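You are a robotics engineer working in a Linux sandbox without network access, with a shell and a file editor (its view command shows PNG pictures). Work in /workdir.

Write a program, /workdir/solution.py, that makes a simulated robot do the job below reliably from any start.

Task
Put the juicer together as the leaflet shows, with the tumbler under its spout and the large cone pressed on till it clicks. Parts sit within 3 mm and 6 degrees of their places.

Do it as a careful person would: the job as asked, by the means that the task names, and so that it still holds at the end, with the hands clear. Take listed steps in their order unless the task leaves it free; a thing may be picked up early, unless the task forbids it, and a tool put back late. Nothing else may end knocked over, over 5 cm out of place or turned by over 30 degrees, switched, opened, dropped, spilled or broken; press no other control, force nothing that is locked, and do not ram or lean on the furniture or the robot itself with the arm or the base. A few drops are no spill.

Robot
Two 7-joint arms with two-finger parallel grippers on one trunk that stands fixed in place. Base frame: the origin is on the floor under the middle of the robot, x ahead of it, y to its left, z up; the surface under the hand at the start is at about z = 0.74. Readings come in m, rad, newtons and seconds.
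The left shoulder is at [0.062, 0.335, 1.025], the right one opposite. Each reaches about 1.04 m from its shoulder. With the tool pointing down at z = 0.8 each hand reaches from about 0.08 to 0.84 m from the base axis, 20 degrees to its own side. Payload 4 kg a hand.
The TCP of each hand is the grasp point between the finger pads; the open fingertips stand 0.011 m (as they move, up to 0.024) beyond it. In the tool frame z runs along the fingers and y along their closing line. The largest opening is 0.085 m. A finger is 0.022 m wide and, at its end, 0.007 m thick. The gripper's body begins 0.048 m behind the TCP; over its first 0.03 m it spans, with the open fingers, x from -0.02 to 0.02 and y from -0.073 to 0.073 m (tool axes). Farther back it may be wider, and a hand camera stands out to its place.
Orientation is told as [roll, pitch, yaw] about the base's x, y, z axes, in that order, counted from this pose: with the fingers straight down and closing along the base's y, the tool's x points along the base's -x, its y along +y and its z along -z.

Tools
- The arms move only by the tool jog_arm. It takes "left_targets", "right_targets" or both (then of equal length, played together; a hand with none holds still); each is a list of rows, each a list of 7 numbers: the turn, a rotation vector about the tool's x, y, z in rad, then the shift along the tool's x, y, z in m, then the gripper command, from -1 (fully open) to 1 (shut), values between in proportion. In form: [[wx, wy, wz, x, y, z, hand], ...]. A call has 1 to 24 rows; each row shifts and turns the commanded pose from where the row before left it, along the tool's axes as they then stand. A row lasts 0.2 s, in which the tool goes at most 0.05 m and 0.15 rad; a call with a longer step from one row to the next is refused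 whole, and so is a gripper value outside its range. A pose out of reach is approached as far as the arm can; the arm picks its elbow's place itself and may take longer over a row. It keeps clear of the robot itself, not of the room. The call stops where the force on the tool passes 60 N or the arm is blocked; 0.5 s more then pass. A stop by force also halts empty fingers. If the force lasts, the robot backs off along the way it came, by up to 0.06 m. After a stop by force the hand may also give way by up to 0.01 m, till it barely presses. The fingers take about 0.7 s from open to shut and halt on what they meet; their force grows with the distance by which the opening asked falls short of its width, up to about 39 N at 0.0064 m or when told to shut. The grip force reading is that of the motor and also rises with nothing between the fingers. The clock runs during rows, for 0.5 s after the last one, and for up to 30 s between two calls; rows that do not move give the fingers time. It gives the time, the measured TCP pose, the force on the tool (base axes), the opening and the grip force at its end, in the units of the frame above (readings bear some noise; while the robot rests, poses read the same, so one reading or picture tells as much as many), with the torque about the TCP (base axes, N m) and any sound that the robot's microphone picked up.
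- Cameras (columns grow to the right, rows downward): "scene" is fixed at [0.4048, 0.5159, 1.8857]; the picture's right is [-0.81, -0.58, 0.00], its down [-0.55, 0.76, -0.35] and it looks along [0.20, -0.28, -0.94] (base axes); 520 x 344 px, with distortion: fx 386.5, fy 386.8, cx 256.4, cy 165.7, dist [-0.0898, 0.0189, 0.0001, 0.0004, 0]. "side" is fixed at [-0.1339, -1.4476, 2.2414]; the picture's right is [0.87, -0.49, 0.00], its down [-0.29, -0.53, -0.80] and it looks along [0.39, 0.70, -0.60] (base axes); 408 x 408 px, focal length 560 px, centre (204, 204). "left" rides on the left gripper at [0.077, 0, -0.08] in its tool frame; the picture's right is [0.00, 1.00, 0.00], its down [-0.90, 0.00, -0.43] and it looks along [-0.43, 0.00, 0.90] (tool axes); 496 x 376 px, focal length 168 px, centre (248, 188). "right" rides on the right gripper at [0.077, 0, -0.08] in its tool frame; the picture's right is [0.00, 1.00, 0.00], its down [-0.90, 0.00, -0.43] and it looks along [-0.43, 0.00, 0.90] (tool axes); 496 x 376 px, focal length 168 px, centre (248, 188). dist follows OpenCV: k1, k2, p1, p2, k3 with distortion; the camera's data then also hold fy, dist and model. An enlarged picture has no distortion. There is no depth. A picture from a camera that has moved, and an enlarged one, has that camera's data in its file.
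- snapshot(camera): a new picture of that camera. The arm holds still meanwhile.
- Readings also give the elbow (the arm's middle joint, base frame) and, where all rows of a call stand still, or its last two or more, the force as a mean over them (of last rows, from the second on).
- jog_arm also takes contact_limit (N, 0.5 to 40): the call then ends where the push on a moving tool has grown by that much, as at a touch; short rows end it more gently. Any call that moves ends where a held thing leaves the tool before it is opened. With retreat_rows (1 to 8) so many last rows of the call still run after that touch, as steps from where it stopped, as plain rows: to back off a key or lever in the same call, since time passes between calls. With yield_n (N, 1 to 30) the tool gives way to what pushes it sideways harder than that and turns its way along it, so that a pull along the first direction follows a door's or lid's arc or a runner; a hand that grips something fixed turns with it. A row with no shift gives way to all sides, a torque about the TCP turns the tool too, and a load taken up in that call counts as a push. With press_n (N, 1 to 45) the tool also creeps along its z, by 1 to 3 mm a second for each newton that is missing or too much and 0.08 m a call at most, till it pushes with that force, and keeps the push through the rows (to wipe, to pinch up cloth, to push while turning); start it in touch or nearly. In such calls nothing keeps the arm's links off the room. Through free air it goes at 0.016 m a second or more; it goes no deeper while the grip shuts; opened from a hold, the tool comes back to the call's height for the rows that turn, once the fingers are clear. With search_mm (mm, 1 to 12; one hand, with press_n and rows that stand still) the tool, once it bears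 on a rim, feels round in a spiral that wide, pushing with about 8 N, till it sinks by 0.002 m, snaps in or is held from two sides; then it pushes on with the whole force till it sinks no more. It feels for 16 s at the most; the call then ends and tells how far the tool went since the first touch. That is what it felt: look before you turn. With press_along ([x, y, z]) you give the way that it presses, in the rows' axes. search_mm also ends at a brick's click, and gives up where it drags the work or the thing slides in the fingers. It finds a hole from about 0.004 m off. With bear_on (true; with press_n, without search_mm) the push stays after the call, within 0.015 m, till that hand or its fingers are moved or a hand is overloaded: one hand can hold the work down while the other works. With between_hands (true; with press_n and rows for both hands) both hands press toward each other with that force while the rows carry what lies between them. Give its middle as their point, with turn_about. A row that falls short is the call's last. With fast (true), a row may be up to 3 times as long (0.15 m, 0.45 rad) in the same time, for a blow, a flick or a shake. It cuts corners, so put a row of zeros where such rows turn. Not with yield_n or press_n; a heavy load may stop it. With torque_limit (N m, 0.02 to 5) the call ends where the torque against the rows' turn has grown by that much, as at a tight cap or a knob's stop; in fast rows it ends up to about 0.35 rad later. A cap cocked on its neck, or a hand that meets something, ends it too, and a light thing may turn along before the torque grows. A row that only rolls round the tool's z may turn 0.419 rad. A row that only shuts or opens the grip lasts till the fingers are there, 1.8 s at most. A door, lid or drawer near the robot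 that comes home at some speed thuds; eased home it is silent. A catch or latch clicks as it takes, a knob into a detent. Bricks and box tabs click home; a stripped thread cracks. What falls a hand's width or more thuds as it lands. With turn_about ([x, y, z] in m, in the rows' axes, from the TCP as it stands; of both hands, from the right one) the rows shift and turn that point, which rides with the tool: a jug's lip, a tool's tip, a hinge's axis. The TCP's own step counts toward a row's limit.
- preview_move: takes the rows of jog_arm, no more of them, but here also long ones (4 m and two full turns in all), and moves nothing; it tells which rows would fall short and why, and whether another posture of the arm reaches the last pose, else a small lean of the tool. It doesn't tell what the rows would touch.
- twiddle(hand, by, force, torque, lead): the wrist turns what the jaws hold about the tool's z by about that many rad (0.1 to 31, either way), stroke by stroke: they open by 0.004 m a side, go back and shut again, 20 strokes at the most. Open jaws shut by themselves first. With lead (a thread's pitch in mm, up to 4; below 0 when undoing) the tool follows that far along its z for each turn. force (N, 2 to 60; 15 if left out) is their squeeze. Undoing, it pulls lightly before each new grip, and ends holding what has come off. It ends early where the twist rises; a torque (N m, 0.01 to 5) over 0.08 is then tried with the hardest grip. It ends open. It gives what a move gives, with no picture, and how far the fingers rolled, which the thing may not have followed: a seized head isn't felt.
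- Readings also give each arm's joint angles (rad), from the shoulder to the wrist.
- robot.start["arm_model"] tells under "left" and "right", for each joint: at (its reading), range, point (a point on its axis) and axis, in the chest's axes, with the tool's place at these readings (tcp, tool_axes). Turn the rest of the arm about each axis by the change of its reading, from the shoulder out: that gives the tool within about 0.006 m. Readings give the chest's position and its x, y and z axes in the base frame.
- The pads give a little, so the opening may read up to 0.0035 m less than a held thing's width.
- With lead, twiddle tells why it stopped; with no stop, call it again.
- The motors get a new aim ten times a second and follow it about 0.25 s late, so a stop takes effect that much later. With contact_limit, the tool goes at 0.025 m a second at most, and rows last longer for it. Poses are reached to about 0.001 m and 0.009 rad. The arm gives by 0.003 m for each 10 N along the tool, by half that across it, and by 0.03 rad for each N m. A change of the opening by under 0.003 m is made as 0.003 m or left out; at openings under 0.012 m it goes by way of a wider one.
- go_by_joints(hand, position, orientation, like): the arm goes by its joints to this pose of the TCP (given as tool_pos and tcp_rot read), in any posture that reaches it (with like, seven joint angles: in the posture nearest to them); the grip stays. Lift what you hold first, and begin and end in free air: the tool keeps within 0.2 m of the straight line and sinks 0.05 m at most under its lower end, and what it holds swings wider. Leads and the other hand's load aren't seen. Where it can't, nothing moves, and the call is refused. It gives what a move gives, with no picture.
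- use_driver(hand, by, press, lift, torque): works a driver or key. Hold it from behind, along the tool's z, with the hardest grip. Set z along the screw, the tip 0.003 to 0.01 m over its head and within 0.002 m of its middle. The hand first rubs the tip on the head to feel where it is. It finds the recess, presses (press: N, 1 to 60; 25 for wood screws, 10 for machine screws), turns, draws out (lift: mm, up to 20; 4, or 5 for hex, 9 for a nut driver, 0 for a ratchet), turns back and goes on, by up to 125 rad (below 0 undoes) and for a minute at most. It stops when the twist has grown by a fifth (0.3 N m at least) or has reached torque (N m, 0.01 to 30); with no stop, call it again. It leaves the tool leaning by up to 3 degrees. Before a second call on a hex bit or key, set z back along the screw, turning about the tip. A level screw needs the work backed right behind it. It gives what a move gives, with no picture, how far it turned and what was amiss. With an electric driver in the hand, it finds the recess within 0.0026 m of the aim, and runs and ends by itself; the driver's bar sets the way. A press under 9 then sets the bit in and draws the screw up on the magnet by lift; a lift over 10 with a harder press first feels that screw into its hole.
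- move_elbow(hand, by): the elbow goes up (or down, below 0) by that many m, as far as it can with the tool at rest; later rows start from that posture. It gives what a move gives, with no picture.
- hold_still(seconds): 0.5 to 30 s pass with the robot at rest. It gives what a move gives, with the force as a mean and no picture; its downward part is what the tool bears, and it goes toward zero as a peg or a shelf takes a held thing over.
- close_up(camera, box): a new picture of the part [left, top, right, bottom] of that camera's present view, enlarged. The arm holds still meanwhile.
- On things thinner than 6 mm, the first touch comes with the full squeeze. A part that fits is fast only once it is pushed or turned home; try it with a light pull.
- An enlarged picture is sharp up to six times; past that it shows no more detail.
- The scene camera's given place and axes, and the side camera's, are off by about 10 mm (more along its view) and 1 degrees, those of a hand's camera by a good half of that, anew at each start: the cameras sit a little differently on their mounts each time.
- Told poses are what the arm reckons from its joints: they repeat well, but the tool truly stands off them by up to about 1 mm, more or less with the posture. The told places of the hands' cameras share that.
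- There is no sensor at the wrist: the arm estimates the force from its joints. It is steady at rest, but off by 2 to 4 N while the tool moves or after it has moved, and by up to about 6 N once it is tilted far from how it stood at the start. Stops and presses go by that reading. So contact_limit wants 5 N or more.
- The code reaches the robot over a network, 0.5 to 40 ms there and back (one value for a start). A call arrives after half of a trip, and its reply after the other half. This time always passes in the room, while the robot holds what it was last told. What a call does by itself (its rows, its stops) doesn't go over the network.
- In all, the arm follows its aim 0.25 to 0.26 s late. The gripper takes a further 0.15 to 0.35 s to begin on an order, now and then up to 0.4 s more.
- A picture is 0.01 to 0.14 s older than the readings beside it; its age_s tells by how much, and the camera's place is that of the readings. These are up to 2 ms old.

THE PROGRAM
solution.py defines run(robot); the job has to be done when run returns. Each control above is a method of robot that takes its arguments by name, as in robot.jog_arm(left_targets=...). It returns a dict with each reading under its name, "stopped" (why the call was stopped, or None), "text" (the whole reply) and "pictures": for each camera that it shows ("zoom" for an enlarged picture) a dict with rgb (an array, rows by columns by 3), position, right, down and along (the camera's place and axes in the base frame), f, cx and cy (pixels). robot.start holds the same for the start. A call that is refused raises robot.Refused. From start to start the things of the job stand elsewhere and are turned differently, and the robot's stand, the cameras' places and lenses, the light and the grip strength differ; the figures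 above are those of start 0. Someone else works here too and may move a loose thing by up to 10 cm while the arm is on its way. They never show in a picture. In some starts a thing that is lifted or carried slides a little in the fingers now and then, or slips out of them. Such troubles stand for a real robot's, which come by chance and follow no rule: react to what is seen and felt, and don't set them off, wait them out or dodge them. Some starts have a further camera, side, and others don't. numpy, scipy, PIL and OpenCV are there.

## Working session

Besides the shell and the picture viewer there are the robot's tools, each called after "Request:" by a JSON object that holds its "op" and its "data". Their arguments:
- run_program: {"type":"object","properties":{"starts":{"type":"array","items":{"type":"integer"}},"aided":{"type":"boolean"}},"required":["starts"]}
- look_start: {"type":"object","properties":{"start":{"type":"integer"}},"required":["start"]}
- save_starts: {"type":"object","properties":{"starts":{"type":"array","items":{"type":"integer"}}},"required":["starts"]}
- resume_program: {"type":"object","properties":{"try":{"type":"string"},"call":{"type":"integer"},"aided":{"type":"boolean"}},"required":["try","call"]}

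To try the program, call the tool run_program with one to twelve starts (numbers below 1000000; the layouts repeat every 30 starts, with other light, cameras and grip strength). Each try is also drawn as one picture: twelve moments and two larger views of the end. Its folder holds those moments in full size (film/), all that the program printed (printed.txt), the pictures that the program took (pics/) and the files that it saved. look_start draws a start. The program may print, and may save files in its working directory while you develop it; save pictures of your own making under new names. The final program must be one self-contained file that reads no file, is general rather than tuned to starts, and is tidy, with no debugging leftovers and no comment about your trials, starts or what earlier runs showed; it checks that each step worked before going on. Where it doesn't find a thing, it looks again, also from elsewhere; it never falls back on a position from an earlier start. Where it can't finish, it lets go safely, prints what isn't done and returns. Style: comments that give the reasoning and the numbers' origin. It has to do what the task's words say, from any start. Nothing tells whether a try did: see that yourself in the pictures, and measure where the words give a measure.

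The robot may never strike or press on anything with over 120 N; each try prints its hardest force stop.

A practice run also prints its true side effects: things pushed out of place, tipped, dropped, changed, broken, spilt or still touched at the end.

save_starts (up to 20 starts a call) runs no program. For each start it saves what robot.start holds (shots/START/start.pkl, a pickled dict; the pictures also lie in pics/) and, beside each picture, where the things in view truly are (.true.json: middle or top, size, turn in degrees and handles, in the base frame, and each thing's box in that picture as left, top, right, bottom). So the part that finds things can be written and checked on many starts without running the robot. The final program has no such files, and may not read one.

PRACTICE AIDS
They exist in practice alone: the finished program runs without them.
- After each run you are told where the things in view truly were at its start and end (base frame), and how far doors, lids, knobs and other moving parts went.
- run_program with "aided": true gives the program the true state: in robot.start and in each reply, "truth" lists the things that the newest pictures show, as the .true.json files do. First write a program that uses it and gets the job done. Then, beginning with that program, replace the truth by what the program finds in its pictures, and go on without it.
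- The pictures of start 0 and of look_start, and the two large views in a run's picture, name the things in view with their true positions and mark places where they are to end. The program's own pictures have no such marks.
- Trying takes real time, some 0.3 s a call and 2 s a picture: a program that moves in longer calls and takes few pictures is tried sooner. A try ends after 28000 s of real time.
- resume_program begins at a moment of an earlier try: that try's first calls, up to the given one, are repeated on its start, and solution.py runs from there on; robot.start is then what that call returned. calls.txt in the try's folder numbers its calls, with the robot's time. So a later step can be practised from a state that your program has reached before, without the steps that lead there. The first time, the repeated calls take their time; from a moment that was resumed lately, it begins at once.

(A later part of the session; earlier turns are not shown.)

View /workdir/v/a.png

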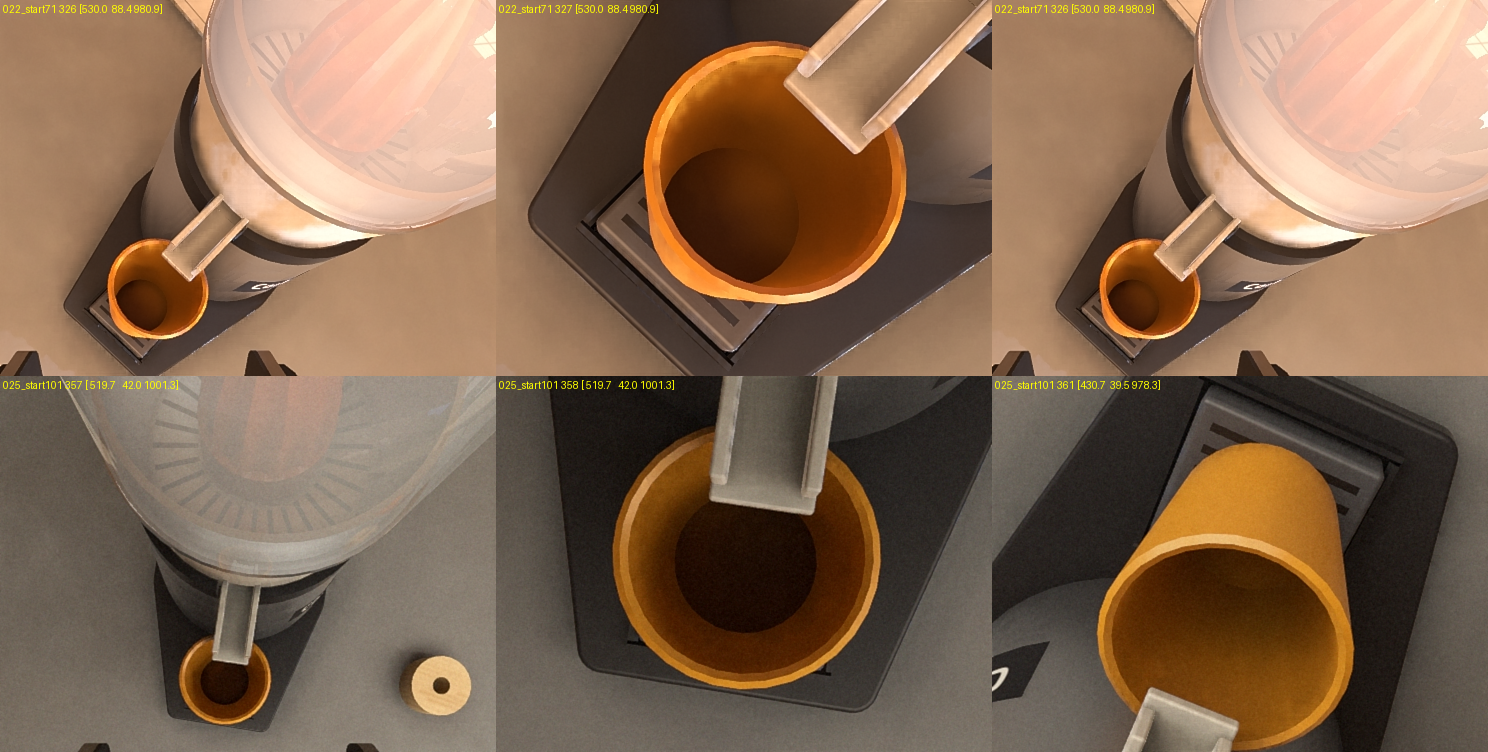

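```bash
cd /workdir && cat build.sh && wc -l src/*.py && cat src/s1_geom.py src/s2_shapes.py
```

```text
#!/bin/bash
# build.sh [dev ["victims list" count lo hi seed]]
cd /workdir
cat src/s[1-9]_*.py > solution.py
[ "$1" = dev ] && cat dev/truth.py dev/spy.py dev/hooks.py dev/trace.py >> solution.py
[ -n "$2" ] && echo "_VICTIMS='$2'.split(','); _COUNT=$3; _RANGE=($4,$5); _SEED=${6:-0}" >> solution.py && cat dev/sab.py >> solution.py
python -m py_compile solution.py && wc -l solution.py
  222 src/s1_geom.py
  124 src/s2_shapes.py
  242 src/s2_view.py
  245 src/s3_arm.py
  154 src/s4_plan.py
  279 src/s5_job.py
  369 src/s6_job.py
 1635 total
"""Assemble the citrus juicer in the order of its leaflet."""
from collections import namedtuple
from contextlib import suppress
from dataclasses import dataclass, replace
from functools import cached_property
from itertools import islice, product

import cv2
import numpy as np

TABLE = 0.74
WORKTOP = np.array([0.62, 0.08, TABLE])     # middle of the area that the two hands serve
INNER = (0.2, 0.4)                          # half the size of its part that is clear of edges, leaflet and crockery
SKIM = 0.008                                # a part carried this low over the table lands upright if it slips
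TOPPLED = 0.8                               # tilt from which a part counts as lying
UP = np.array([0.0, 0.0, 1.0])
DOWNWARD = np.diag([-1.0, 1.0, -1.0])   # the tool's axes at roll = pitch = yaw = 0


class Trouble(Exception):
    """A step did not go as planned. The caller may look again and retry."""


class BadSeat(Trouble):
    """What a part was to go on is not as it should be."""


class DeadEnd(Trouble):
    """All that could be tried for a step was tried."""


# ---------------------------------------------------------------- frames (4 x 4 matrices)

def rot(vector):
    return cv2.Rodrigues(np.asarray(vector, float))[0]


def rotvec(matrix):
    """Rotation vector of a matrix; exact for tiny angles too, which OpenCV rounds to zero."""
    skew = np.array([matrix[2, 1] - matrix[1, 2], matrix[0, 2] - matrix[2, 0], matrix[1, 0] - matrix[0, 1]]) / 2
    sine, cosine = np.linalg.norm(skew), (np.trace(matrix) - 1) / 2
    if cosine < -0.99:
        return cv2.Rodrigues(np.ascontiguousarray(matrix))[0].ravel()
    return skew * np.arctan2(sine, cosine) / max(sine, 1e-12)


def frame(position=(0, 0, 0), axes=np.eye(3)):
    result = np.eye(4)
    result[:3, :3], result[:3, 3] = axes, position
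    return result


def upright(x, y, z=TABLE, yaw=0.0):
    return frame((x, y, z), rot(UP * yaw))


def spin(angle):
    return upright(0, 0, 0, angle)


def shifted(pose, vector):
    return frame(vector) @ pose


def raised(pose, height):
    return shifted(pose, UP * height)


def inv(pose):
    return frame(-pose[:3, :3].T @ pose[:3, 3], pose[:3, :3].T)


def apply(pose, points):
    return np.asarray(points, float) @ pose[:3, :3].T + pose[:3, 3]


def tool_axes(yaw, lean):
    """Fingers leaning about their closing line; a positive lean puts the camera on the upper side."""
    return rot(UP * yaw) @ rot([0, lean, 0]) @ DOWNWARD


def wrap(angle, period=2 * np.pi):
    return (angle + period / 2) % period - period / 2


def yaw_of(pose):
    return np.arctan2(pose[1, 0] - pose[0, 1], pose[0, 0] + pose[1, 1])


def tilt_of(pose):
    return np.arccos(np.clip(pose[2, 2], -1, 1))


def apart(a, b):
    return np.linalg.norm(a[:3, 3] - b[:3, 3])


def angle_between(a, b):
    return np.linalg.norm(rotvec(a[:3, :3].T @ b[:3, :3]))


def blend(a, b, count, turn=None):
    """Poses from a (left out) to b. Tilt and yaw change separately, the yaw by `turn` if given."""
    yaw_a, yaw_b = yaw_of(a), yaw_of(b)
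    turn = wrap(yaw_b - yaw_a) if turn is None else turn
    tilt_a, tilt_b = rotvec(a[:3, :3] @ rot(-UP * yaw_a)), rotvec(b[:3, :3] @ rot(-UP * yaw_b))
    return [frame(a[:3, 3] + s * (b[:3, 3] - a[:3, 3]), rot(tilt_a + s * (tilt_b - tilt_a)) @ rot(UP * (yaw_a + s * turn)))
            for s in np.arange(1, count + 1) / count]


def ring(radius, z, count=24):
    angle = np.arange(count) * 2 * np.pi / count
    return np.column_stack([radius * np.cos(angle), radius * np.sin(angle), np.full(count, z)])


# ---------------------------------------------------------------- the parts

@dataclass(eq=False)
class Part:
    """A part's frame lies on its axis, level with its foot; x points to the base's nose when assembled."""
    name: str
    solids: list            # (x of the centre, inner radius, outer radius, top); the first one is gripped
    seat: tuple = None      # (x, z) of its foot in the base's frame when assembled
    entry: float = 0.0      # height over the seat from which it can first touch what it goes on to
    width: float = 0.0      # between the pads
    opening: float = 0.0    # of the fingers on the way to it
    tips: float = 0.0       # height of the lowest fingertip corner over the foot
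    offset: float = 0.0     # of the grip from the axis, along the closing line
    faces: int = 0          # directions it can be gripped from; 0 if it is round there
    fits: int = 0           # turns in which it fits its seat; 0 if any turn will do
    repeats: int = 0        # turns in which it looks the same; 0 if it does in any
    topples: tuple = ()     # tilts in degrees at which it can lie on a level top
    rights: float = 0.0     # tilt in degrees from which it safely falls back on its foot
    pose: np.ndarray = None
    lost: bool = True       # the pose, if any, is only where it was last seen
    placed: bool = False

    @property
    def radius(self):
        return max(outer for x, _, outer, _ in self.solids if x == 0)

    @property
    def height(self):
        return max(top for *_, top in self.solids)

    @property
    def length(self):
        return max(x + outer for x, _, outer, _ in self.solids)

    @property
    def middle(self):
        """Centre of a ball round the part, in the base frame."""
        return apply(self.pose, [(self.length - self.radius) / 2, 0, self.height / 2])

    @property
    def extent(self):
        """Radius of that ball, roughly."""
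        return max(self.length + self.radius, self.height) / 2

    @property
    def down(self):
        """Height left over its seat at which it counts as down, given that its hold is known to a few mm."""
        return np.clip(self.entry / 2, 0.004, 0.007)

    def hull(self):
        return np.concatenate([ring(radius, z) + [x, 0, 0] for x, _, outer, top in self.solids
                               for radius, z in ((outer / 8, 0), (outer / 2, 0), (outer, 0), (outer, top))])


def make_parts():
    """Sizes were triangulated from hand-camera pictures of the parts."""
    parts = [
        Part("base", [(0, 0, 0.012, 0.120), (0, 0, 0.071, 0.100), (0, 0.060, 0.067, 0.117),
                      (0, 0, 0.080, 0.012), (0.105, 0, 0.062, 0.012)], (0, 0), 0.0, 0.023, 0.044, 0.107),
        Part("stand", [(0, 0, 0.026, 0.018)]),
        Part("block", [(0, 0, 0.036, 0.016)], (0.110, 0.014), 0.005, 0.054, 0.072, 0.0065,
             faces=4, fits=2, repeats=2, topples=(90, 180), rights=30),
        Part("tumbler", [(0, 0, 0.027, 0.068)], (0.110, 0.030), 0.0, 0.053, 0.072, 0.042, topples=(86.6,)),
        Part("shaft", [(0, 0, 0.007, 0.066)], (0, 0.105), 0.015, 0.012, 0.026, 0.030,
             faces=6, fits=6, repeats=6, topples=(90,)),
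        Part("bowl", [(0, 0, 0.0165, 0.022), (0, 0.056, 0.068, 0.048), (0.085, 0, 0.018, 0.022)],
             (0, 0.105), 0.066, 0.033, 0.048, 0.0085, fits=1, repeats=1),
        Part("strainer", [(0, 0.0605, 0.069, 0.040)], (0, 0.130), 0.041, 0.003, 0.022, 0.027, offset=0.0621),
        Part("small cone", [(0, 0, 0.021, 0.048)], (0, 0.136), 0.035, 0.042, 0.058, 0.002,
             fits=6, repeats=10, topples=(102,), rights=30),
        Part("large cone", [(0, 0, 0.029, 0.062)], (0, 0.138), 0.046, 0.058, 0.072, 0.0025,
             repeats=12, topples=(115,), rights=30),
        Part("cover", [(0, 0, 0.012, 0.080), (0, 0, 0.068, 0.056)], (0, 0.156), 0.042, 0.023, 0.044, 0.062),
    ]
    return {part.name: part for part in parts}


def solids_of(parts):
    """Rows of (x, y, inner radius, outer radius, top) in the base frame, each filled down to the table."""
    rows = []
    for part in (part for part in parts if part.pose is not None):
        tilt = tilt_of(part.pose)
        for x, inner, outer, top in part.solids:
            for z in (0, top / 3, 2 * top / 3, top) if tilt > 0.1 else (top,):
                centre = apply(part.pose, [x, 0, z])
                rows.append((*centre[:2], inner * np.cos(tilt), outer, centre[2] + outer * np.sin(tilt)))
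    return np.array(rows).reshape(-1, 5)


def gaps(points, solids):
    """Level and upright distance from each point to each solid; both are negative inside."""
    radius = np.hypot(points[:, 0, None] - solids[:, 0], points[:, 1, None] - solids[:, 1])
    inner = np.where(solids[:, 2] > 0, solids[:, 2], -1.0)
    return np.maximum(inner - radius, radius - solids[:, 3]), points[:, 2, None] - solids[:, 4]


def clearance(points, solids):
    if not len(solids):
        return 1.0
    level, above = gaps(points, solids)
    return np.hypot(np.maximum(level, 0), np.maximum(above, 0)).min()


def rise_to_clear(points, solids, margin):
    """How far the points have to go up to pass over the table and all solids near them."""
    level, above = gaps(points, solids)
    return max(min(margin, SKIM) + TABLE - points[:, 2].min(), margin - above[level < margin].min(initial=1.0))


# ---------------------------------------------------------------- what the parts look like

MARK = 2


class Shape:
    """A profile turned about the z axis, with upright walls and flat marks. All are given in mm.

    The profile runs from the bottom's middle round the outside to the top's middle. Each of its points is
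    (radius, height, crease); a crease shows as an edge from anywhere, other edges only in outline.
    A wall is a line of (x, y, bottom, top) with its material to the left.
    """

    def __init__(self, profile=(), walls=(), marks=(), sides=48, turn=0.0):
        profile = np.reshape(profile, (-1, 3)).astype(float)
        self.profile = profile[:, :2] / 1000
        edges = []      # (from, to, normals of the two faces that meet there, crease)
        corners = [apply(spin(turn), ring(r / np.cos(np.pi / sides), z, sides)) for r, z, _ in profile]
        normals = [apply(spin(turn + np.pi / sides), ring(dz, -dr, sides)) / np.hypot(dr, dz)
                   for dr, dz, _ in np.diff(profile, axis=0)]
        for i, normal in enumerate(normals):
            edges += [(corners[i][k - 1], corners[i][k], normals[i - 1][k - 1], normal[k - 1], profile[i, 2])
                      for k in range(sides if i else 0)]
            edges += [(corners[i][k], corners[i + 1][k], normal[k - 1], normal[k], sides < 8 and abs(normal[k, 2]) < 0.9)
                      for k in range(sides)]
        for ends in (np.array(pair, float) for line in walls for pair in zip(line, line[1:])):
            along = ends[1, :3] - ends[0, :3]
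            outward = np.cross(along, UP) / np.linalg.norm(along)
            edges += [(*ends[:, :3], -UP, outward, 0), (*ends[:, [0, 1, 3]], UP, outward, 0)]
        edges += [(*np.array(pair, float), UP, UP, MARK) for line in marks for pair in zip(line, line[1:])]
        spacing, samples = profile[:, 0].max(initial=12) / 15, []
        for a, b, *faces in edges:
            count = int(np.linalg.norm(b - a) / spacing) + 1
            samples += [((a + (b - a) * (i + 0.5) / count) / 1000, (b - a) / count / 1000, *faces) for i in range(count)]
        self.points, self.steps, self.left, self.right, self.kind = map(np.array, zip(*samples))

    def edges(self, eye, marks):
        """Points that show as edges from the eye, the step to the next one, and points just off the surface."""
        line = eye - self.points
        left, right = (self.left * line).sum(1) > 0, (self.right * line).sum(1) > 0
        shown = (left != right) | (left & (self.kind == 1)) | ((self.kind == MARK) & marks)
        return self.points[shown], self.steps[shown], self.points[shown] + 0.0004 * (self.left + self.right)[shown]

    def lowest(self, pose):
        """Height of the shape's lowest point in that pose."""
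        return pose[2, 3] + (self.profile @ [-np.sin(tilt_of(pose)), pose[2, 2]]).min(initial=0)

    def hides(self, points, eye):
        """Whether the line from each point to the eye meets one of the profile's cones."""
        (r, z), (dr, dz) = self.profile[:-1].T, np.diff(self.profile, axis=0).T
        start, line = points[:, None], (eye - points)[:, None]
        u, v = r * dz + dr * (start[..., 2] - z), dr * line[..., 2]
        a = dz ** 2 * (line[..., :2] ** 2).sum(-1) - v ** 2 + 1e-30
        b = dz ** 2 * (start[..., :2] * line[..., :2]).sum(-1) - u * v
        c = dz ** 2 * (start[..., :2] ** 2).sum(-1) - u ** 2
        t = (np.array([-1, 1])[:, None, None] * np.sqrt(np.maximum(b * b - a * c, 0)) - b) / a
        hit = start + np.clip(t, 0, 1)[..., None] * line
        out, up = np.hypot(hit[..., 0], hit[..., 1]) - r, hit[..., 2] - z
        share = np.clip((out * dr + up * dz) / (dr ** 2 + dz ** 2), 0, 1)
        return ((np.hypot(out - share * dr, up - share * dz) < 1e-5) & (t > 0)).any(axis=(0, 2))


def mirrored(*lines):
    return [[(x, side * y, *z) for x, y, *z in line[::side]] for line in lines for side in (1, -1)]


def ribbed(ridge, count, underside=()):
    """A reamer on a plain skirt, from the line of (radius, height) that each of its ridges follows."""
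    profile = [(0, 0, 0), *underside, (ridge[0][0], 0, 0), *((r, z, 0) for r, z in ridge), (0, ridge[-1][1], 0)]
    return Shape(profile, marks=np.stack([ring(r, z, count) for r, z in ridge], 1))


GROOVES = [[(x + dx, y, 16) for dx, y in ((-1.2, -22), (1.2, -22), (1.2, 22), (-1.2, 22), (-1.2, -22))]
           for x in np.linspace(-20, 20, 7)]
SPOUT = dict(walls=mirrored([(100, 0, 0, 3), (100, 9, 0, 3)], [(97, 10, 0, 13), (61, 10, 0, 13)]),
             marks=mirrored([(61, 7, 13), (96, 7, 13)]))

# The numbers were fitted to calibrated hand-camera pictures of each part from many sides.
SHAPES = {
    "base": Shape([(0, 14.5, 0), (72.1, 14.5, 1), (70.2, 60, 0), (66.8, 105.1, 1), (66.7, 116.9, 0), (61.9, 116.9, 0),
                   (60.5, 114, 0), (60.5, 105.1, 1), (11.7, 105.1, 1), (11.7, 120, 0), (0, 120, 0)],
                  mirrored([(149.8, 0, 4.5, 12.7), (149.8, 41, 4.5, 12.7)],
                           [(145, 46.2, 4.5, 12.7), (30, 77.5, 4.5, 12.7), (-30, 77.5, 4.5, 12.7)]),
                  mirrored([(61, 11.3, 105.1), (65, 11.3, 105.1)],
                           [(7.2, 0, 120), (3.6, 6.2, 120), (-3.6, 6.2, 120), (-7.2, 0, 120)])),
    "stand": Shape([(0, 0, 0), (25.9, 0, 0), (25.9, 18, 1), (7.7, 18, 1), (7.7, 4, 0), (0, 4, 0)]),
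    "block": Shape([(0, 0, 0), (25.6, 0, 0), (26.9, 1.5, 0), (26.9, 14.5, 0), (25.6, 16, 0), (0, 16, 0)],
                   sides=4, turn=np.pi / 4, marks=GROOVES),
    "tumbler": Shape([(0, 0, 0), (23, 0, 0), (27, 67.5, 0), (25.3, 69, 1), (23.8, 67.9, 1), (19.8, 4, 1), (0, 4, 0)]),
    "shaft": Shape([(0, 0, 0), (4.7, 0, 1), (6, 1.3, 1), (6, 64.7, 1), (4.7, 66, 1), (0, 66, 0)], sides=6),
    "bowl": Shape([(13, 0, 0), (59, 0, 0), (60.3, 14, 0), (68, 48, 1), (64.7, 48, 1), (56.7, 4.4, 1), (16.6, 4, 0), (16.5, 22, 1),
                   (13, 22, 1), (13, 0, 0)], **SPOUT),
    "strainer": Shape([(8.8, 0, 0), (56, 0, 0), (61, 22, 0), (68.5, 22, 0), (69, 26, 1), (64, 26, 0), (63.9, 40, 1),
                       (60.7, 40, 1), (53.4, 4, 1), (8.8, 4, 1), (8.8, 0, 0)]),
    "small cone": ribbed([(21, 12), (17.9, 26.4), (10.7, 40.8), (3.6, 48)], 10),
    "large cone": ribbed([(29, 12), (25.7, 28.5), (16.9, 45.3), (3.4, 62)], 12, underside=[(22, 0, 1)]),
    "cover": Shape([(0, 0, 0), (67.5, 0, 0), (68, 39.4, 0), (62, 54.1, 0), (10.6, 58.2, 1), (11.3, 73.4, 0), (11.9, 79, 0),
                    (10.5, 80, 0), (0, 80, 0)]),
}

# A ring (radius, height) on each part, and its colour there against the grey table: the logarithms of
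# brightness, red over green and green over blue, each as (middle, spread) over many lights and cameras.
COLOURS = {
    "base": (0.063, 0.116, [(-0.8, 0.5), (0.05, 0.2), (0.0, 0.2)]),
    "stand": (0.018, 0.018, [(0.3, 0.3), (0.08, 0.15), (0.25, 0.13)]),
    "block": (0.012, 0.012, [(-0.5, 0.4), (0.0, 0.12), (-0.04, 0.12)]),
    "tumbler": (0.014, 0.040, [(-0.6, 1.2), (0.5, 0.32), (1.5, 0.95)]),
    "shaft": (0.002, 0.033, [(0.0, 2.0), (0.0, 0.4), (0.0, 0.4)]),
    "bowl": (0.040, 0.010, [(0.2, 0.3), (0.0, 0.15), (0.05, 0.15)]),
    "strainer": (0.022, 0.003, [(0.0, 0.6), (0.07, 0.2), (0.05, 0.2)]),
    "small cone": (0.007, 0.020, [(-0.25, 0.7), (0.12, 0.18), (1.4, 0.55)]),
    "large cone": (0.010, 0.025, [(-0.5, 0.6), (0.68, 0.25), (1.15, 0.55)]),
    "cover": (0.005, 0.072, [(-1.05, 0.5), (0.05, 0.2), (0.0, 0.2)]),
}

# The open fingers' pads, the ribs on their sides and the front of the palm, in the tool frame.
FINGERS = Shape(marks=mirrored(
    [(-10.92, 42.62, -24.28), (-11.11, 42.62, 5.12)], [(-6.13, 42.62, 11.15), (5.67, 42.62, 11.23)],
    [(10.92, 44.21, -24.14), (10.72, 44.21, 6.26)], [(10.92, 49.3, -24.14), (10.77, 49.3, -0.74)],
    [(9.34, 43.6, 9.89), (9.34, 48.5, 9.89)], [(10.93, 45, -26.18), (10.93, 48.5, -26.18)],
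    [(9.67, 9, -48), (9.67, 14.5, -48)], [(9.68, 1.5, -49.74), (9.67, 7, -48.26)],
    [(9.68, 15.53, -48.75), (9.69, 15.53, -50.95)]))
```

```bash
cd /workdir && cat src/s5_job.py
```

```text
# ---------------------------------------------------------------- knowing where things are

SURE = 0.45         # support from which a fit is believed; a wrong place stays under 0.3
CLEAR = 0.72        # support from which one picture is enough
BY_SIZE = ("base", "cover", "bowl", "strainer", "tumbler", "large cone", "small cone", "stand", "block")
FLOORS = {"base": 0.105, "bowl": 0.109, "strainer": 0.134}     # of the juicer's top, with that part on
STAND_FLOOR = 0.004
AREA = (0.36, 0.60, 0)      # half the size of the worktop that is searched


class Workplace:
    """The parts as last seen, and the arms that look at them."""

    def __init__(self, robot):
        self.robot = robot
        self.arms = {side: Arm(robot, side) for side in SIDE}
        self.parts = make_parts()
        self.base, self.stand = self.parts["base"], self.parts["stand"]
        self.seen_by = None     # the arm whose camera measured the juicer last

    def group(self, part):
        """The parts that move as one with this one."""
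        return [other for other in self.parts.values() if other is part or (other.placed and part is self.base)]

    def body(self, part):
        return [(SHAPES[other.name], inv(part.pose) @ other.pose) for other in self.group(part)]

    def others(self, part):
        return [other for other in self.parts.values() if not other.lost and other not in self.group(part)]

    def shapes(self, part):
        return [(SHAPES[other.name], other.pose) for other in self.others(part)]

    def solids(self, without=None):
        return solids_of(part for part in self.parts.values() if part not in self.group(without))

    def update(self, part, pose):
        for other in self.group(part):
            if other is not part:
                other.pose = pose @ inv(part.pose) @ other.pose
        part.pose = pose

    def on_juicer(self, part):
        x, y, _ = apply(inv(self.base.pose), part.middle)
        return -0.08 < x < 0.15 and abs(y) < 0.08 and SHAPES[part.name].lowest(part.pose) > TABLE + 0.01

    def park(self, arm):
        """Out to the arm's own side, where it is in nobody's way."""
        if apart(arm.pose, arm.home) > 0.01:
            with suppress(Trouble):
                arm.travel(arm.home, self.solids(), 0.03)
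            if apart(arm.pose, arm.home) > 0.01 or arm.joints[1] < 0.1 or abs(arm.joints[2]) > 0.9:
                arm.unwind()

    def go(self, arm, goal, margin=0.025):
        for other in self.arms.values():
            # The wrist flips over where a way passes through its straight position.
            if other is not arm or (not arm.load and excesses(arm.side, np.array(arm.sweep(goal)))[1:].max() > 0.5):
                self.park(other)
        arm.travel(goal, self.solids(arm.load), margin)

    def survey_poses(self, arm, x=0.56):
        """A row of poses from the arm's side to the middle, high over the tallest thing, looking down."""
        side = SIDE[arm.side]
        return [frame((x, y * side + 0.03, 1.08), tool_axes(-side * np.pi / 2, 0.2)) for y in (0.45, 0.25, 0.05)]

    def calibrate(self, arm):
        """Find how the camera sits on its mount from where it sees the open fingers, against several backgrounds."""
        views = []
        for x in (0.56, 0.5):
            for pose in self.survey_poses(arm, x):
                self.go(arm, pose)
                views.append(View(arm.picture([110, 170, 386, 376]), np.eye(4), CAMERA))
            error, share = locate(views, [(FINGERS, np.eye(4))], np.eye(4), [0.02] * 3 + [0.03] * 3,
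                                  pivot=frame((0, 0, -0.02)), size=0.03)
            if share > SURE:
                arm.mount = inv(error) @ CAMERA
                arm.grey = arm.look().table_colour()
                return
        raise Trouble(f"the {arm.side} camera does not show its fingers")

    def survey(self, arm, x=0.56):
        views = []
        for pose in self.survey_poses(arm, x)[::-1]:
            self.go(arm, pose)
            views.append(arm.look())
        return views

    def take_stock(self):
        """A first, rough place for every part. The big ones come first, since they hide the small."""
        views = []
        for arm in self.arms.values():
            arm.unwind()
        for arm in self.arms.values():
            self.calibrate(arm)
            views += self.survey(arm)
        for part in map(self.parts.get, BY_SIZE):
            for pose in self.candidates(part, views, WORKTOP, AREA)[:1]:
                part.pose, part.lost = pose, False
        if not self.stand.lost:
            self.parts["shaft"].pose, self.parts["shaft"].lost = self.in_stand(), False

    def in_stand(self):
        """Where the shaft is kept. It is too thin to be picked out from afar."""
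        return raised(self.stand.pose, STAND_FLOOR)

    def candidates(self, part, views, centre, spans, tilts=(), least=0.2):
        """Up to three likely poses of the part in a region, upright or at one of the tilts."""
        taken = solids_of(other for other in self.others(part) if other.name != "shaft") * [1, 1, 0, 1, 1]

        def allowed(pose):
            return spans[2] or gaps(apply(pose, [UP * part.height / 2]), taken)[0].min(initial=1) > 0.3 * part.radius

        standing = rests(part, [0], 12)[:12 // part.fits if part.faces else 1]
        found = leaders([item for poses, step in ((standing, min(0.004, part.radius / 3.5)), (rests(part, tilts), 0.004))
                         for item in scan(views, part, poses, centre, spans, self.shapes(part), allowed, step)], part, 1)
        return [pose for score, pose in found[:3] if score > max(least, 0.75 * found[0][0])]

    def glance(self, arm):
        """Follow loose parts that someone has moved, so that the hands do not run into them."""
        view = arm.look()
        for part in map(self.parts.get, BY_SIZE):
            if not part.lost and part.pose[2, 3] < TABLE + 0.001 and self.group(part) == [part] and part is not arm.load:
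                agreed, in_sight = agreement([view], self.body(part), part.pose, self.shapes(part), grid([0.004, 0.004, 0], 0.002))
                if in_sight.max() > 20 and agreed.max() < 0.25 * in_sight.max():
                    for pose in self.candidates(part, [view], part.pose[:3, 3], (0.12, 0.12, 0), least=SURE)[:1]:
                        part.pose = pose

    def hidden(self, part, eye):
        """Share of the part's girth that other parts hide from the eye."""
        girth = apply(part.pose, ring(part.radius, 0.75 * part.height))
        return np.mean(np.any([shape.hides(apply(inv(pose), girth), apply(inv(pose), eye))
                               for shape, pose in self.shapes(part)], axis=0))

    def tour(self, target, distance, arms, part=None):
        """Take a camera to places that show the target, and the part there, yielding its arm: from above first."""
        used = []
        for slant in (0, 0.25, 0.5, 0.75):
            for heading in np.radians([0, 50, -50, 100, -100, 150, -150] if slant else [0]):
                direction = rot(UP * heading) @ [np.sin(slant), 0, -np.cos(slant)]
                if (any(direction @ other > np.cos(0.45) for other in used)
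                        or (part and self.hidden(part, target - distance * direction) > 0.4)):
                    continue
                poses = viewpoints(target, direction, distance) + viewpoints(target, direction, distance + 0.03)
                for arm in arms:
                    pose = easiest(arm, poses, self.solids(), 0.03)
                    if pose is not None and strain(arm.side, pose) < 0.4:
                        used.append(direction)
                        arms = sorted(arms, key=lambda other: other is not arm)
                        try:
                            self.go(arm, pose)
                            yield arm
                        except Trouble:
                            self.park(arm)
                        break

    def fit(self, views, part, stages, pivot=None):
        """Fit the part with ever more freedom. A change of height and tilt is taken only if it is clearly better."""
        best, best_share = part.pose, -1
        for spans in stages:
            start = best if best_share > SURE else part.pose
            pose, share = locate(views, self.body(part), start, spans, self.shapes(part),
                                 frame(apply(start, UP * part.height / 2)) if pivot is None else pivot, max(part.radius, 0.04))
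            if share > best_share + 0.08 * (spans[2] > 0):
                best, best_share = pose, share
            if best_share > 0.85:
                break
        return best, best_share

    def measure(self, arm, part, reach):
        """Correct the part's place by an enlarged picture from where the arm is. False if it does not show there."""
        pose, share = self.fit([arm.look_at(part, reach)], part, [[reach, reach, 0, 0, 0, 0]])
        if share > SURE:
            self.update(part, pose)
        return share > SURE

    def sight_juicer(self, arm):
        """Correct the juicer's place if enough of it shows past the hand and its load. False if it is gone."""
        view = arm.look(apply(self.base.pose, [0.03, 0, 0.1]), 0.11)
        if agreement([view], self.body(self.base), self.base.pose, self.shapes(self.base))[1, 0] < 60:
            return True
        pose, share = self.fit([view], self.base, [[0.004, 0.004, 0, 0, 0, 0.01], [0.012, 0.012, 0, 0, 0, 0.1]])
        if share > SURE:
            self.update(self.base, pose)
        return share > 0.3

    def seen_through(self, views, part, pose):
        """Support for those edges of the juicer that the part would hide. One rim is much like another."""
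        body, shifts = self.body(self.base), grid([0.0015, 0.0015, 0], 0.0005)
        sums = np.zeros(2)
        for view in views:
            bare, covered = (agreement([view], body, self.base.pose, others, shifts) for others in ([], [(SHAPES[part.name], pose)]))
            sums += (bare - covered)[:, bare[0].argmax()]
        return sums[0] / (sums[1] + 8 * len(views))

    def confirm(self, part, arms):
        """Look closely at the part's supposed place. If in doubt, look from more sides and allow any height and tilt."""
        shape, views, share = SHAPES[part.name], [], 0.0
        level = tilt_of(part.pose) < 0.01
        turn = 0.15 if part is self.base or not level else np.pi / part.repeats if part.repeats else 0.0
        # With the turn known the shifts are swept more finely, which tells the block's grooves apart.
        stages = [[0.012, 0.012, 0, 0, 0, turn], [0.008, 0.008, 0, 0, 0, 0]]
        for arm in self.tour(part.middle, 0.13 + part.height / 2 + part.extent / 2, arms, part):
            if not views and self.on_juicer(part):
                self.seen_by = arm if self.sight_juicer(arm) else None
            views.append(arm.look(part.middle, part.extent + 0.012))
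            if len(views) == 2 and part is not self.base:
                stages.append([0.008, 0.008, 0.01, 0.15, 0.15, min(turn, 0.1)])
            found, share = self.fit(views, part, stages)
            if part.name == "bowl":
                share = min(share, 0.15 + support(views, [(Shape(**SPOUT), np.eye(4))], found, [(shape, found)])[0])
            clear = share > CLEAR - 0.1 * (part is self.base)
            if (clear and level) or (len(views) == 2 and (clear or share < 0.25)) or len(views) == 3:
                break
        part.lost = share <= SURE or (self.on_juicer(part) and self.seen_through(views, part, found) > SURE)
        if not part.lost:
            in_stand = part.name == "shaft" and apart(found, self.in_stand()) < 0.006
            self.update(part, settled(part, found, TABLE + STAND_FLOOR * in_stand))
            self.seen_by = arm if part is self.base else self.seen_by
        return not part.lost

    def look_round(self, centre, radius, arms):
        """Views of all that is within the radius of a point, from three sides."""
        return [arm.look(centre, radius) for arm in islice(self.tour(centre, 0.15 + radius, arms), 3)]

    def searches(self, part, arms):
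        """Poses to try for a missing part: near where it was, on the juicer, propped on something, anywhere."""
        propped = range(15, 121, 15) if part.topples else (10, 20, 30, 45, 60, 75)
        if part.pose is not None:
            centre, was_up = np.array([*part.middle[:2], TABLE]), part.middle[2] > TABLE + FLOORS["base"]
            for _ in range(2):      # it may be moved again between the search and the closer look
                views = self.look_round(centre, 0.2, arms)
                if part is self.base and views:
                    yield self.fit(views, part, [[0.11, 0.11, 0, 0, 0, 0.4]])[0]
                yield from self.candidates(part, views, centre, (0.2, 0.2, 0), part.topples)
            if was_up:
                top = self.base.pose[:3, 3] + UP * (0.024 + max(z for name, z in FLOORS.items() if self.parts[name].placed))
                yield from self.candidates(part, self.look_round(top, 0.11, arms), top, (0.056, 0.056, 0.024), propped)
            if part is not self.base:
                yield from self.candidates(part, views, centre + UP * 0.008, (0.12, 0.12, 0.008), propped)
        for x in (0.56, 0.46):
            views = [view for arm in self.arms.values() for view in self.survey(arm, x)]
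            yield from self.candidates(part, views, WORKTOP, AREA, part.topples)

    def examine(self, part, arm=None):
        """Make sure of the part's pose, with that arm's camera if it can. If the part is gone, search for it."""
        if part.name == "shaft" and (part.pose is None or np.isclose(part.pose[2, 3], TABLE + STAND_FLOOR)):
            self.examine(self.stand)
            part.pose, part.lost = self.in_stand(), False
        place = frame(WORKTOP) if part.pose is None else part.pose
        arms = sorted(self.arms.values(), key=lambda other: (other is not arm, apart(other.pose, place)))
        if not part.lost and self.confirm(part, arms):
            return
        last_seen = part.pose
        for pose in self.searches(part, arms):
            self.update(part, pose)
            if self.confirm(part, arms):
                return
        self.update(part, last_seen)
        raise DeadEnd(f"the {part.name} is not to be found")


def landed(part, pose):
    """Where the part comes to rest if it is let go in that pose."""
    return pose if tilt_of(pose) > TOPPLED else upright(*pose[:2, 3], SHAPES[part.name].lowest(pose), yaw_of(pose))


def settled(part, pose, floor):
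    """A fitted pose, made exact where the part plainly stands or lies on a floor at that height."""
    middle, tilt, axes = apply(pose, UP * part.height / 2), tilt_of(pose), pose[:3, :3]
    resting = SHAPES[part.name].lowest(pose) < floor + 0.0025
    if resting and tilt < 0.06:
        axes = rot(UP * yaw_of(pose))
    elif TOPPLED < tilt < np.pi - TOPPLED:
        axes = rot(UP * np.arctan2(pose[0, 2], -pose[1, 2])) @ rot([tilt, 0, 0])
    pose = frame(middle, axes) @ frame(-UP * part.height / 2)
    return raised(pose, floor - SHAPES[part.name].lowest(pose)) if resting else pose
```

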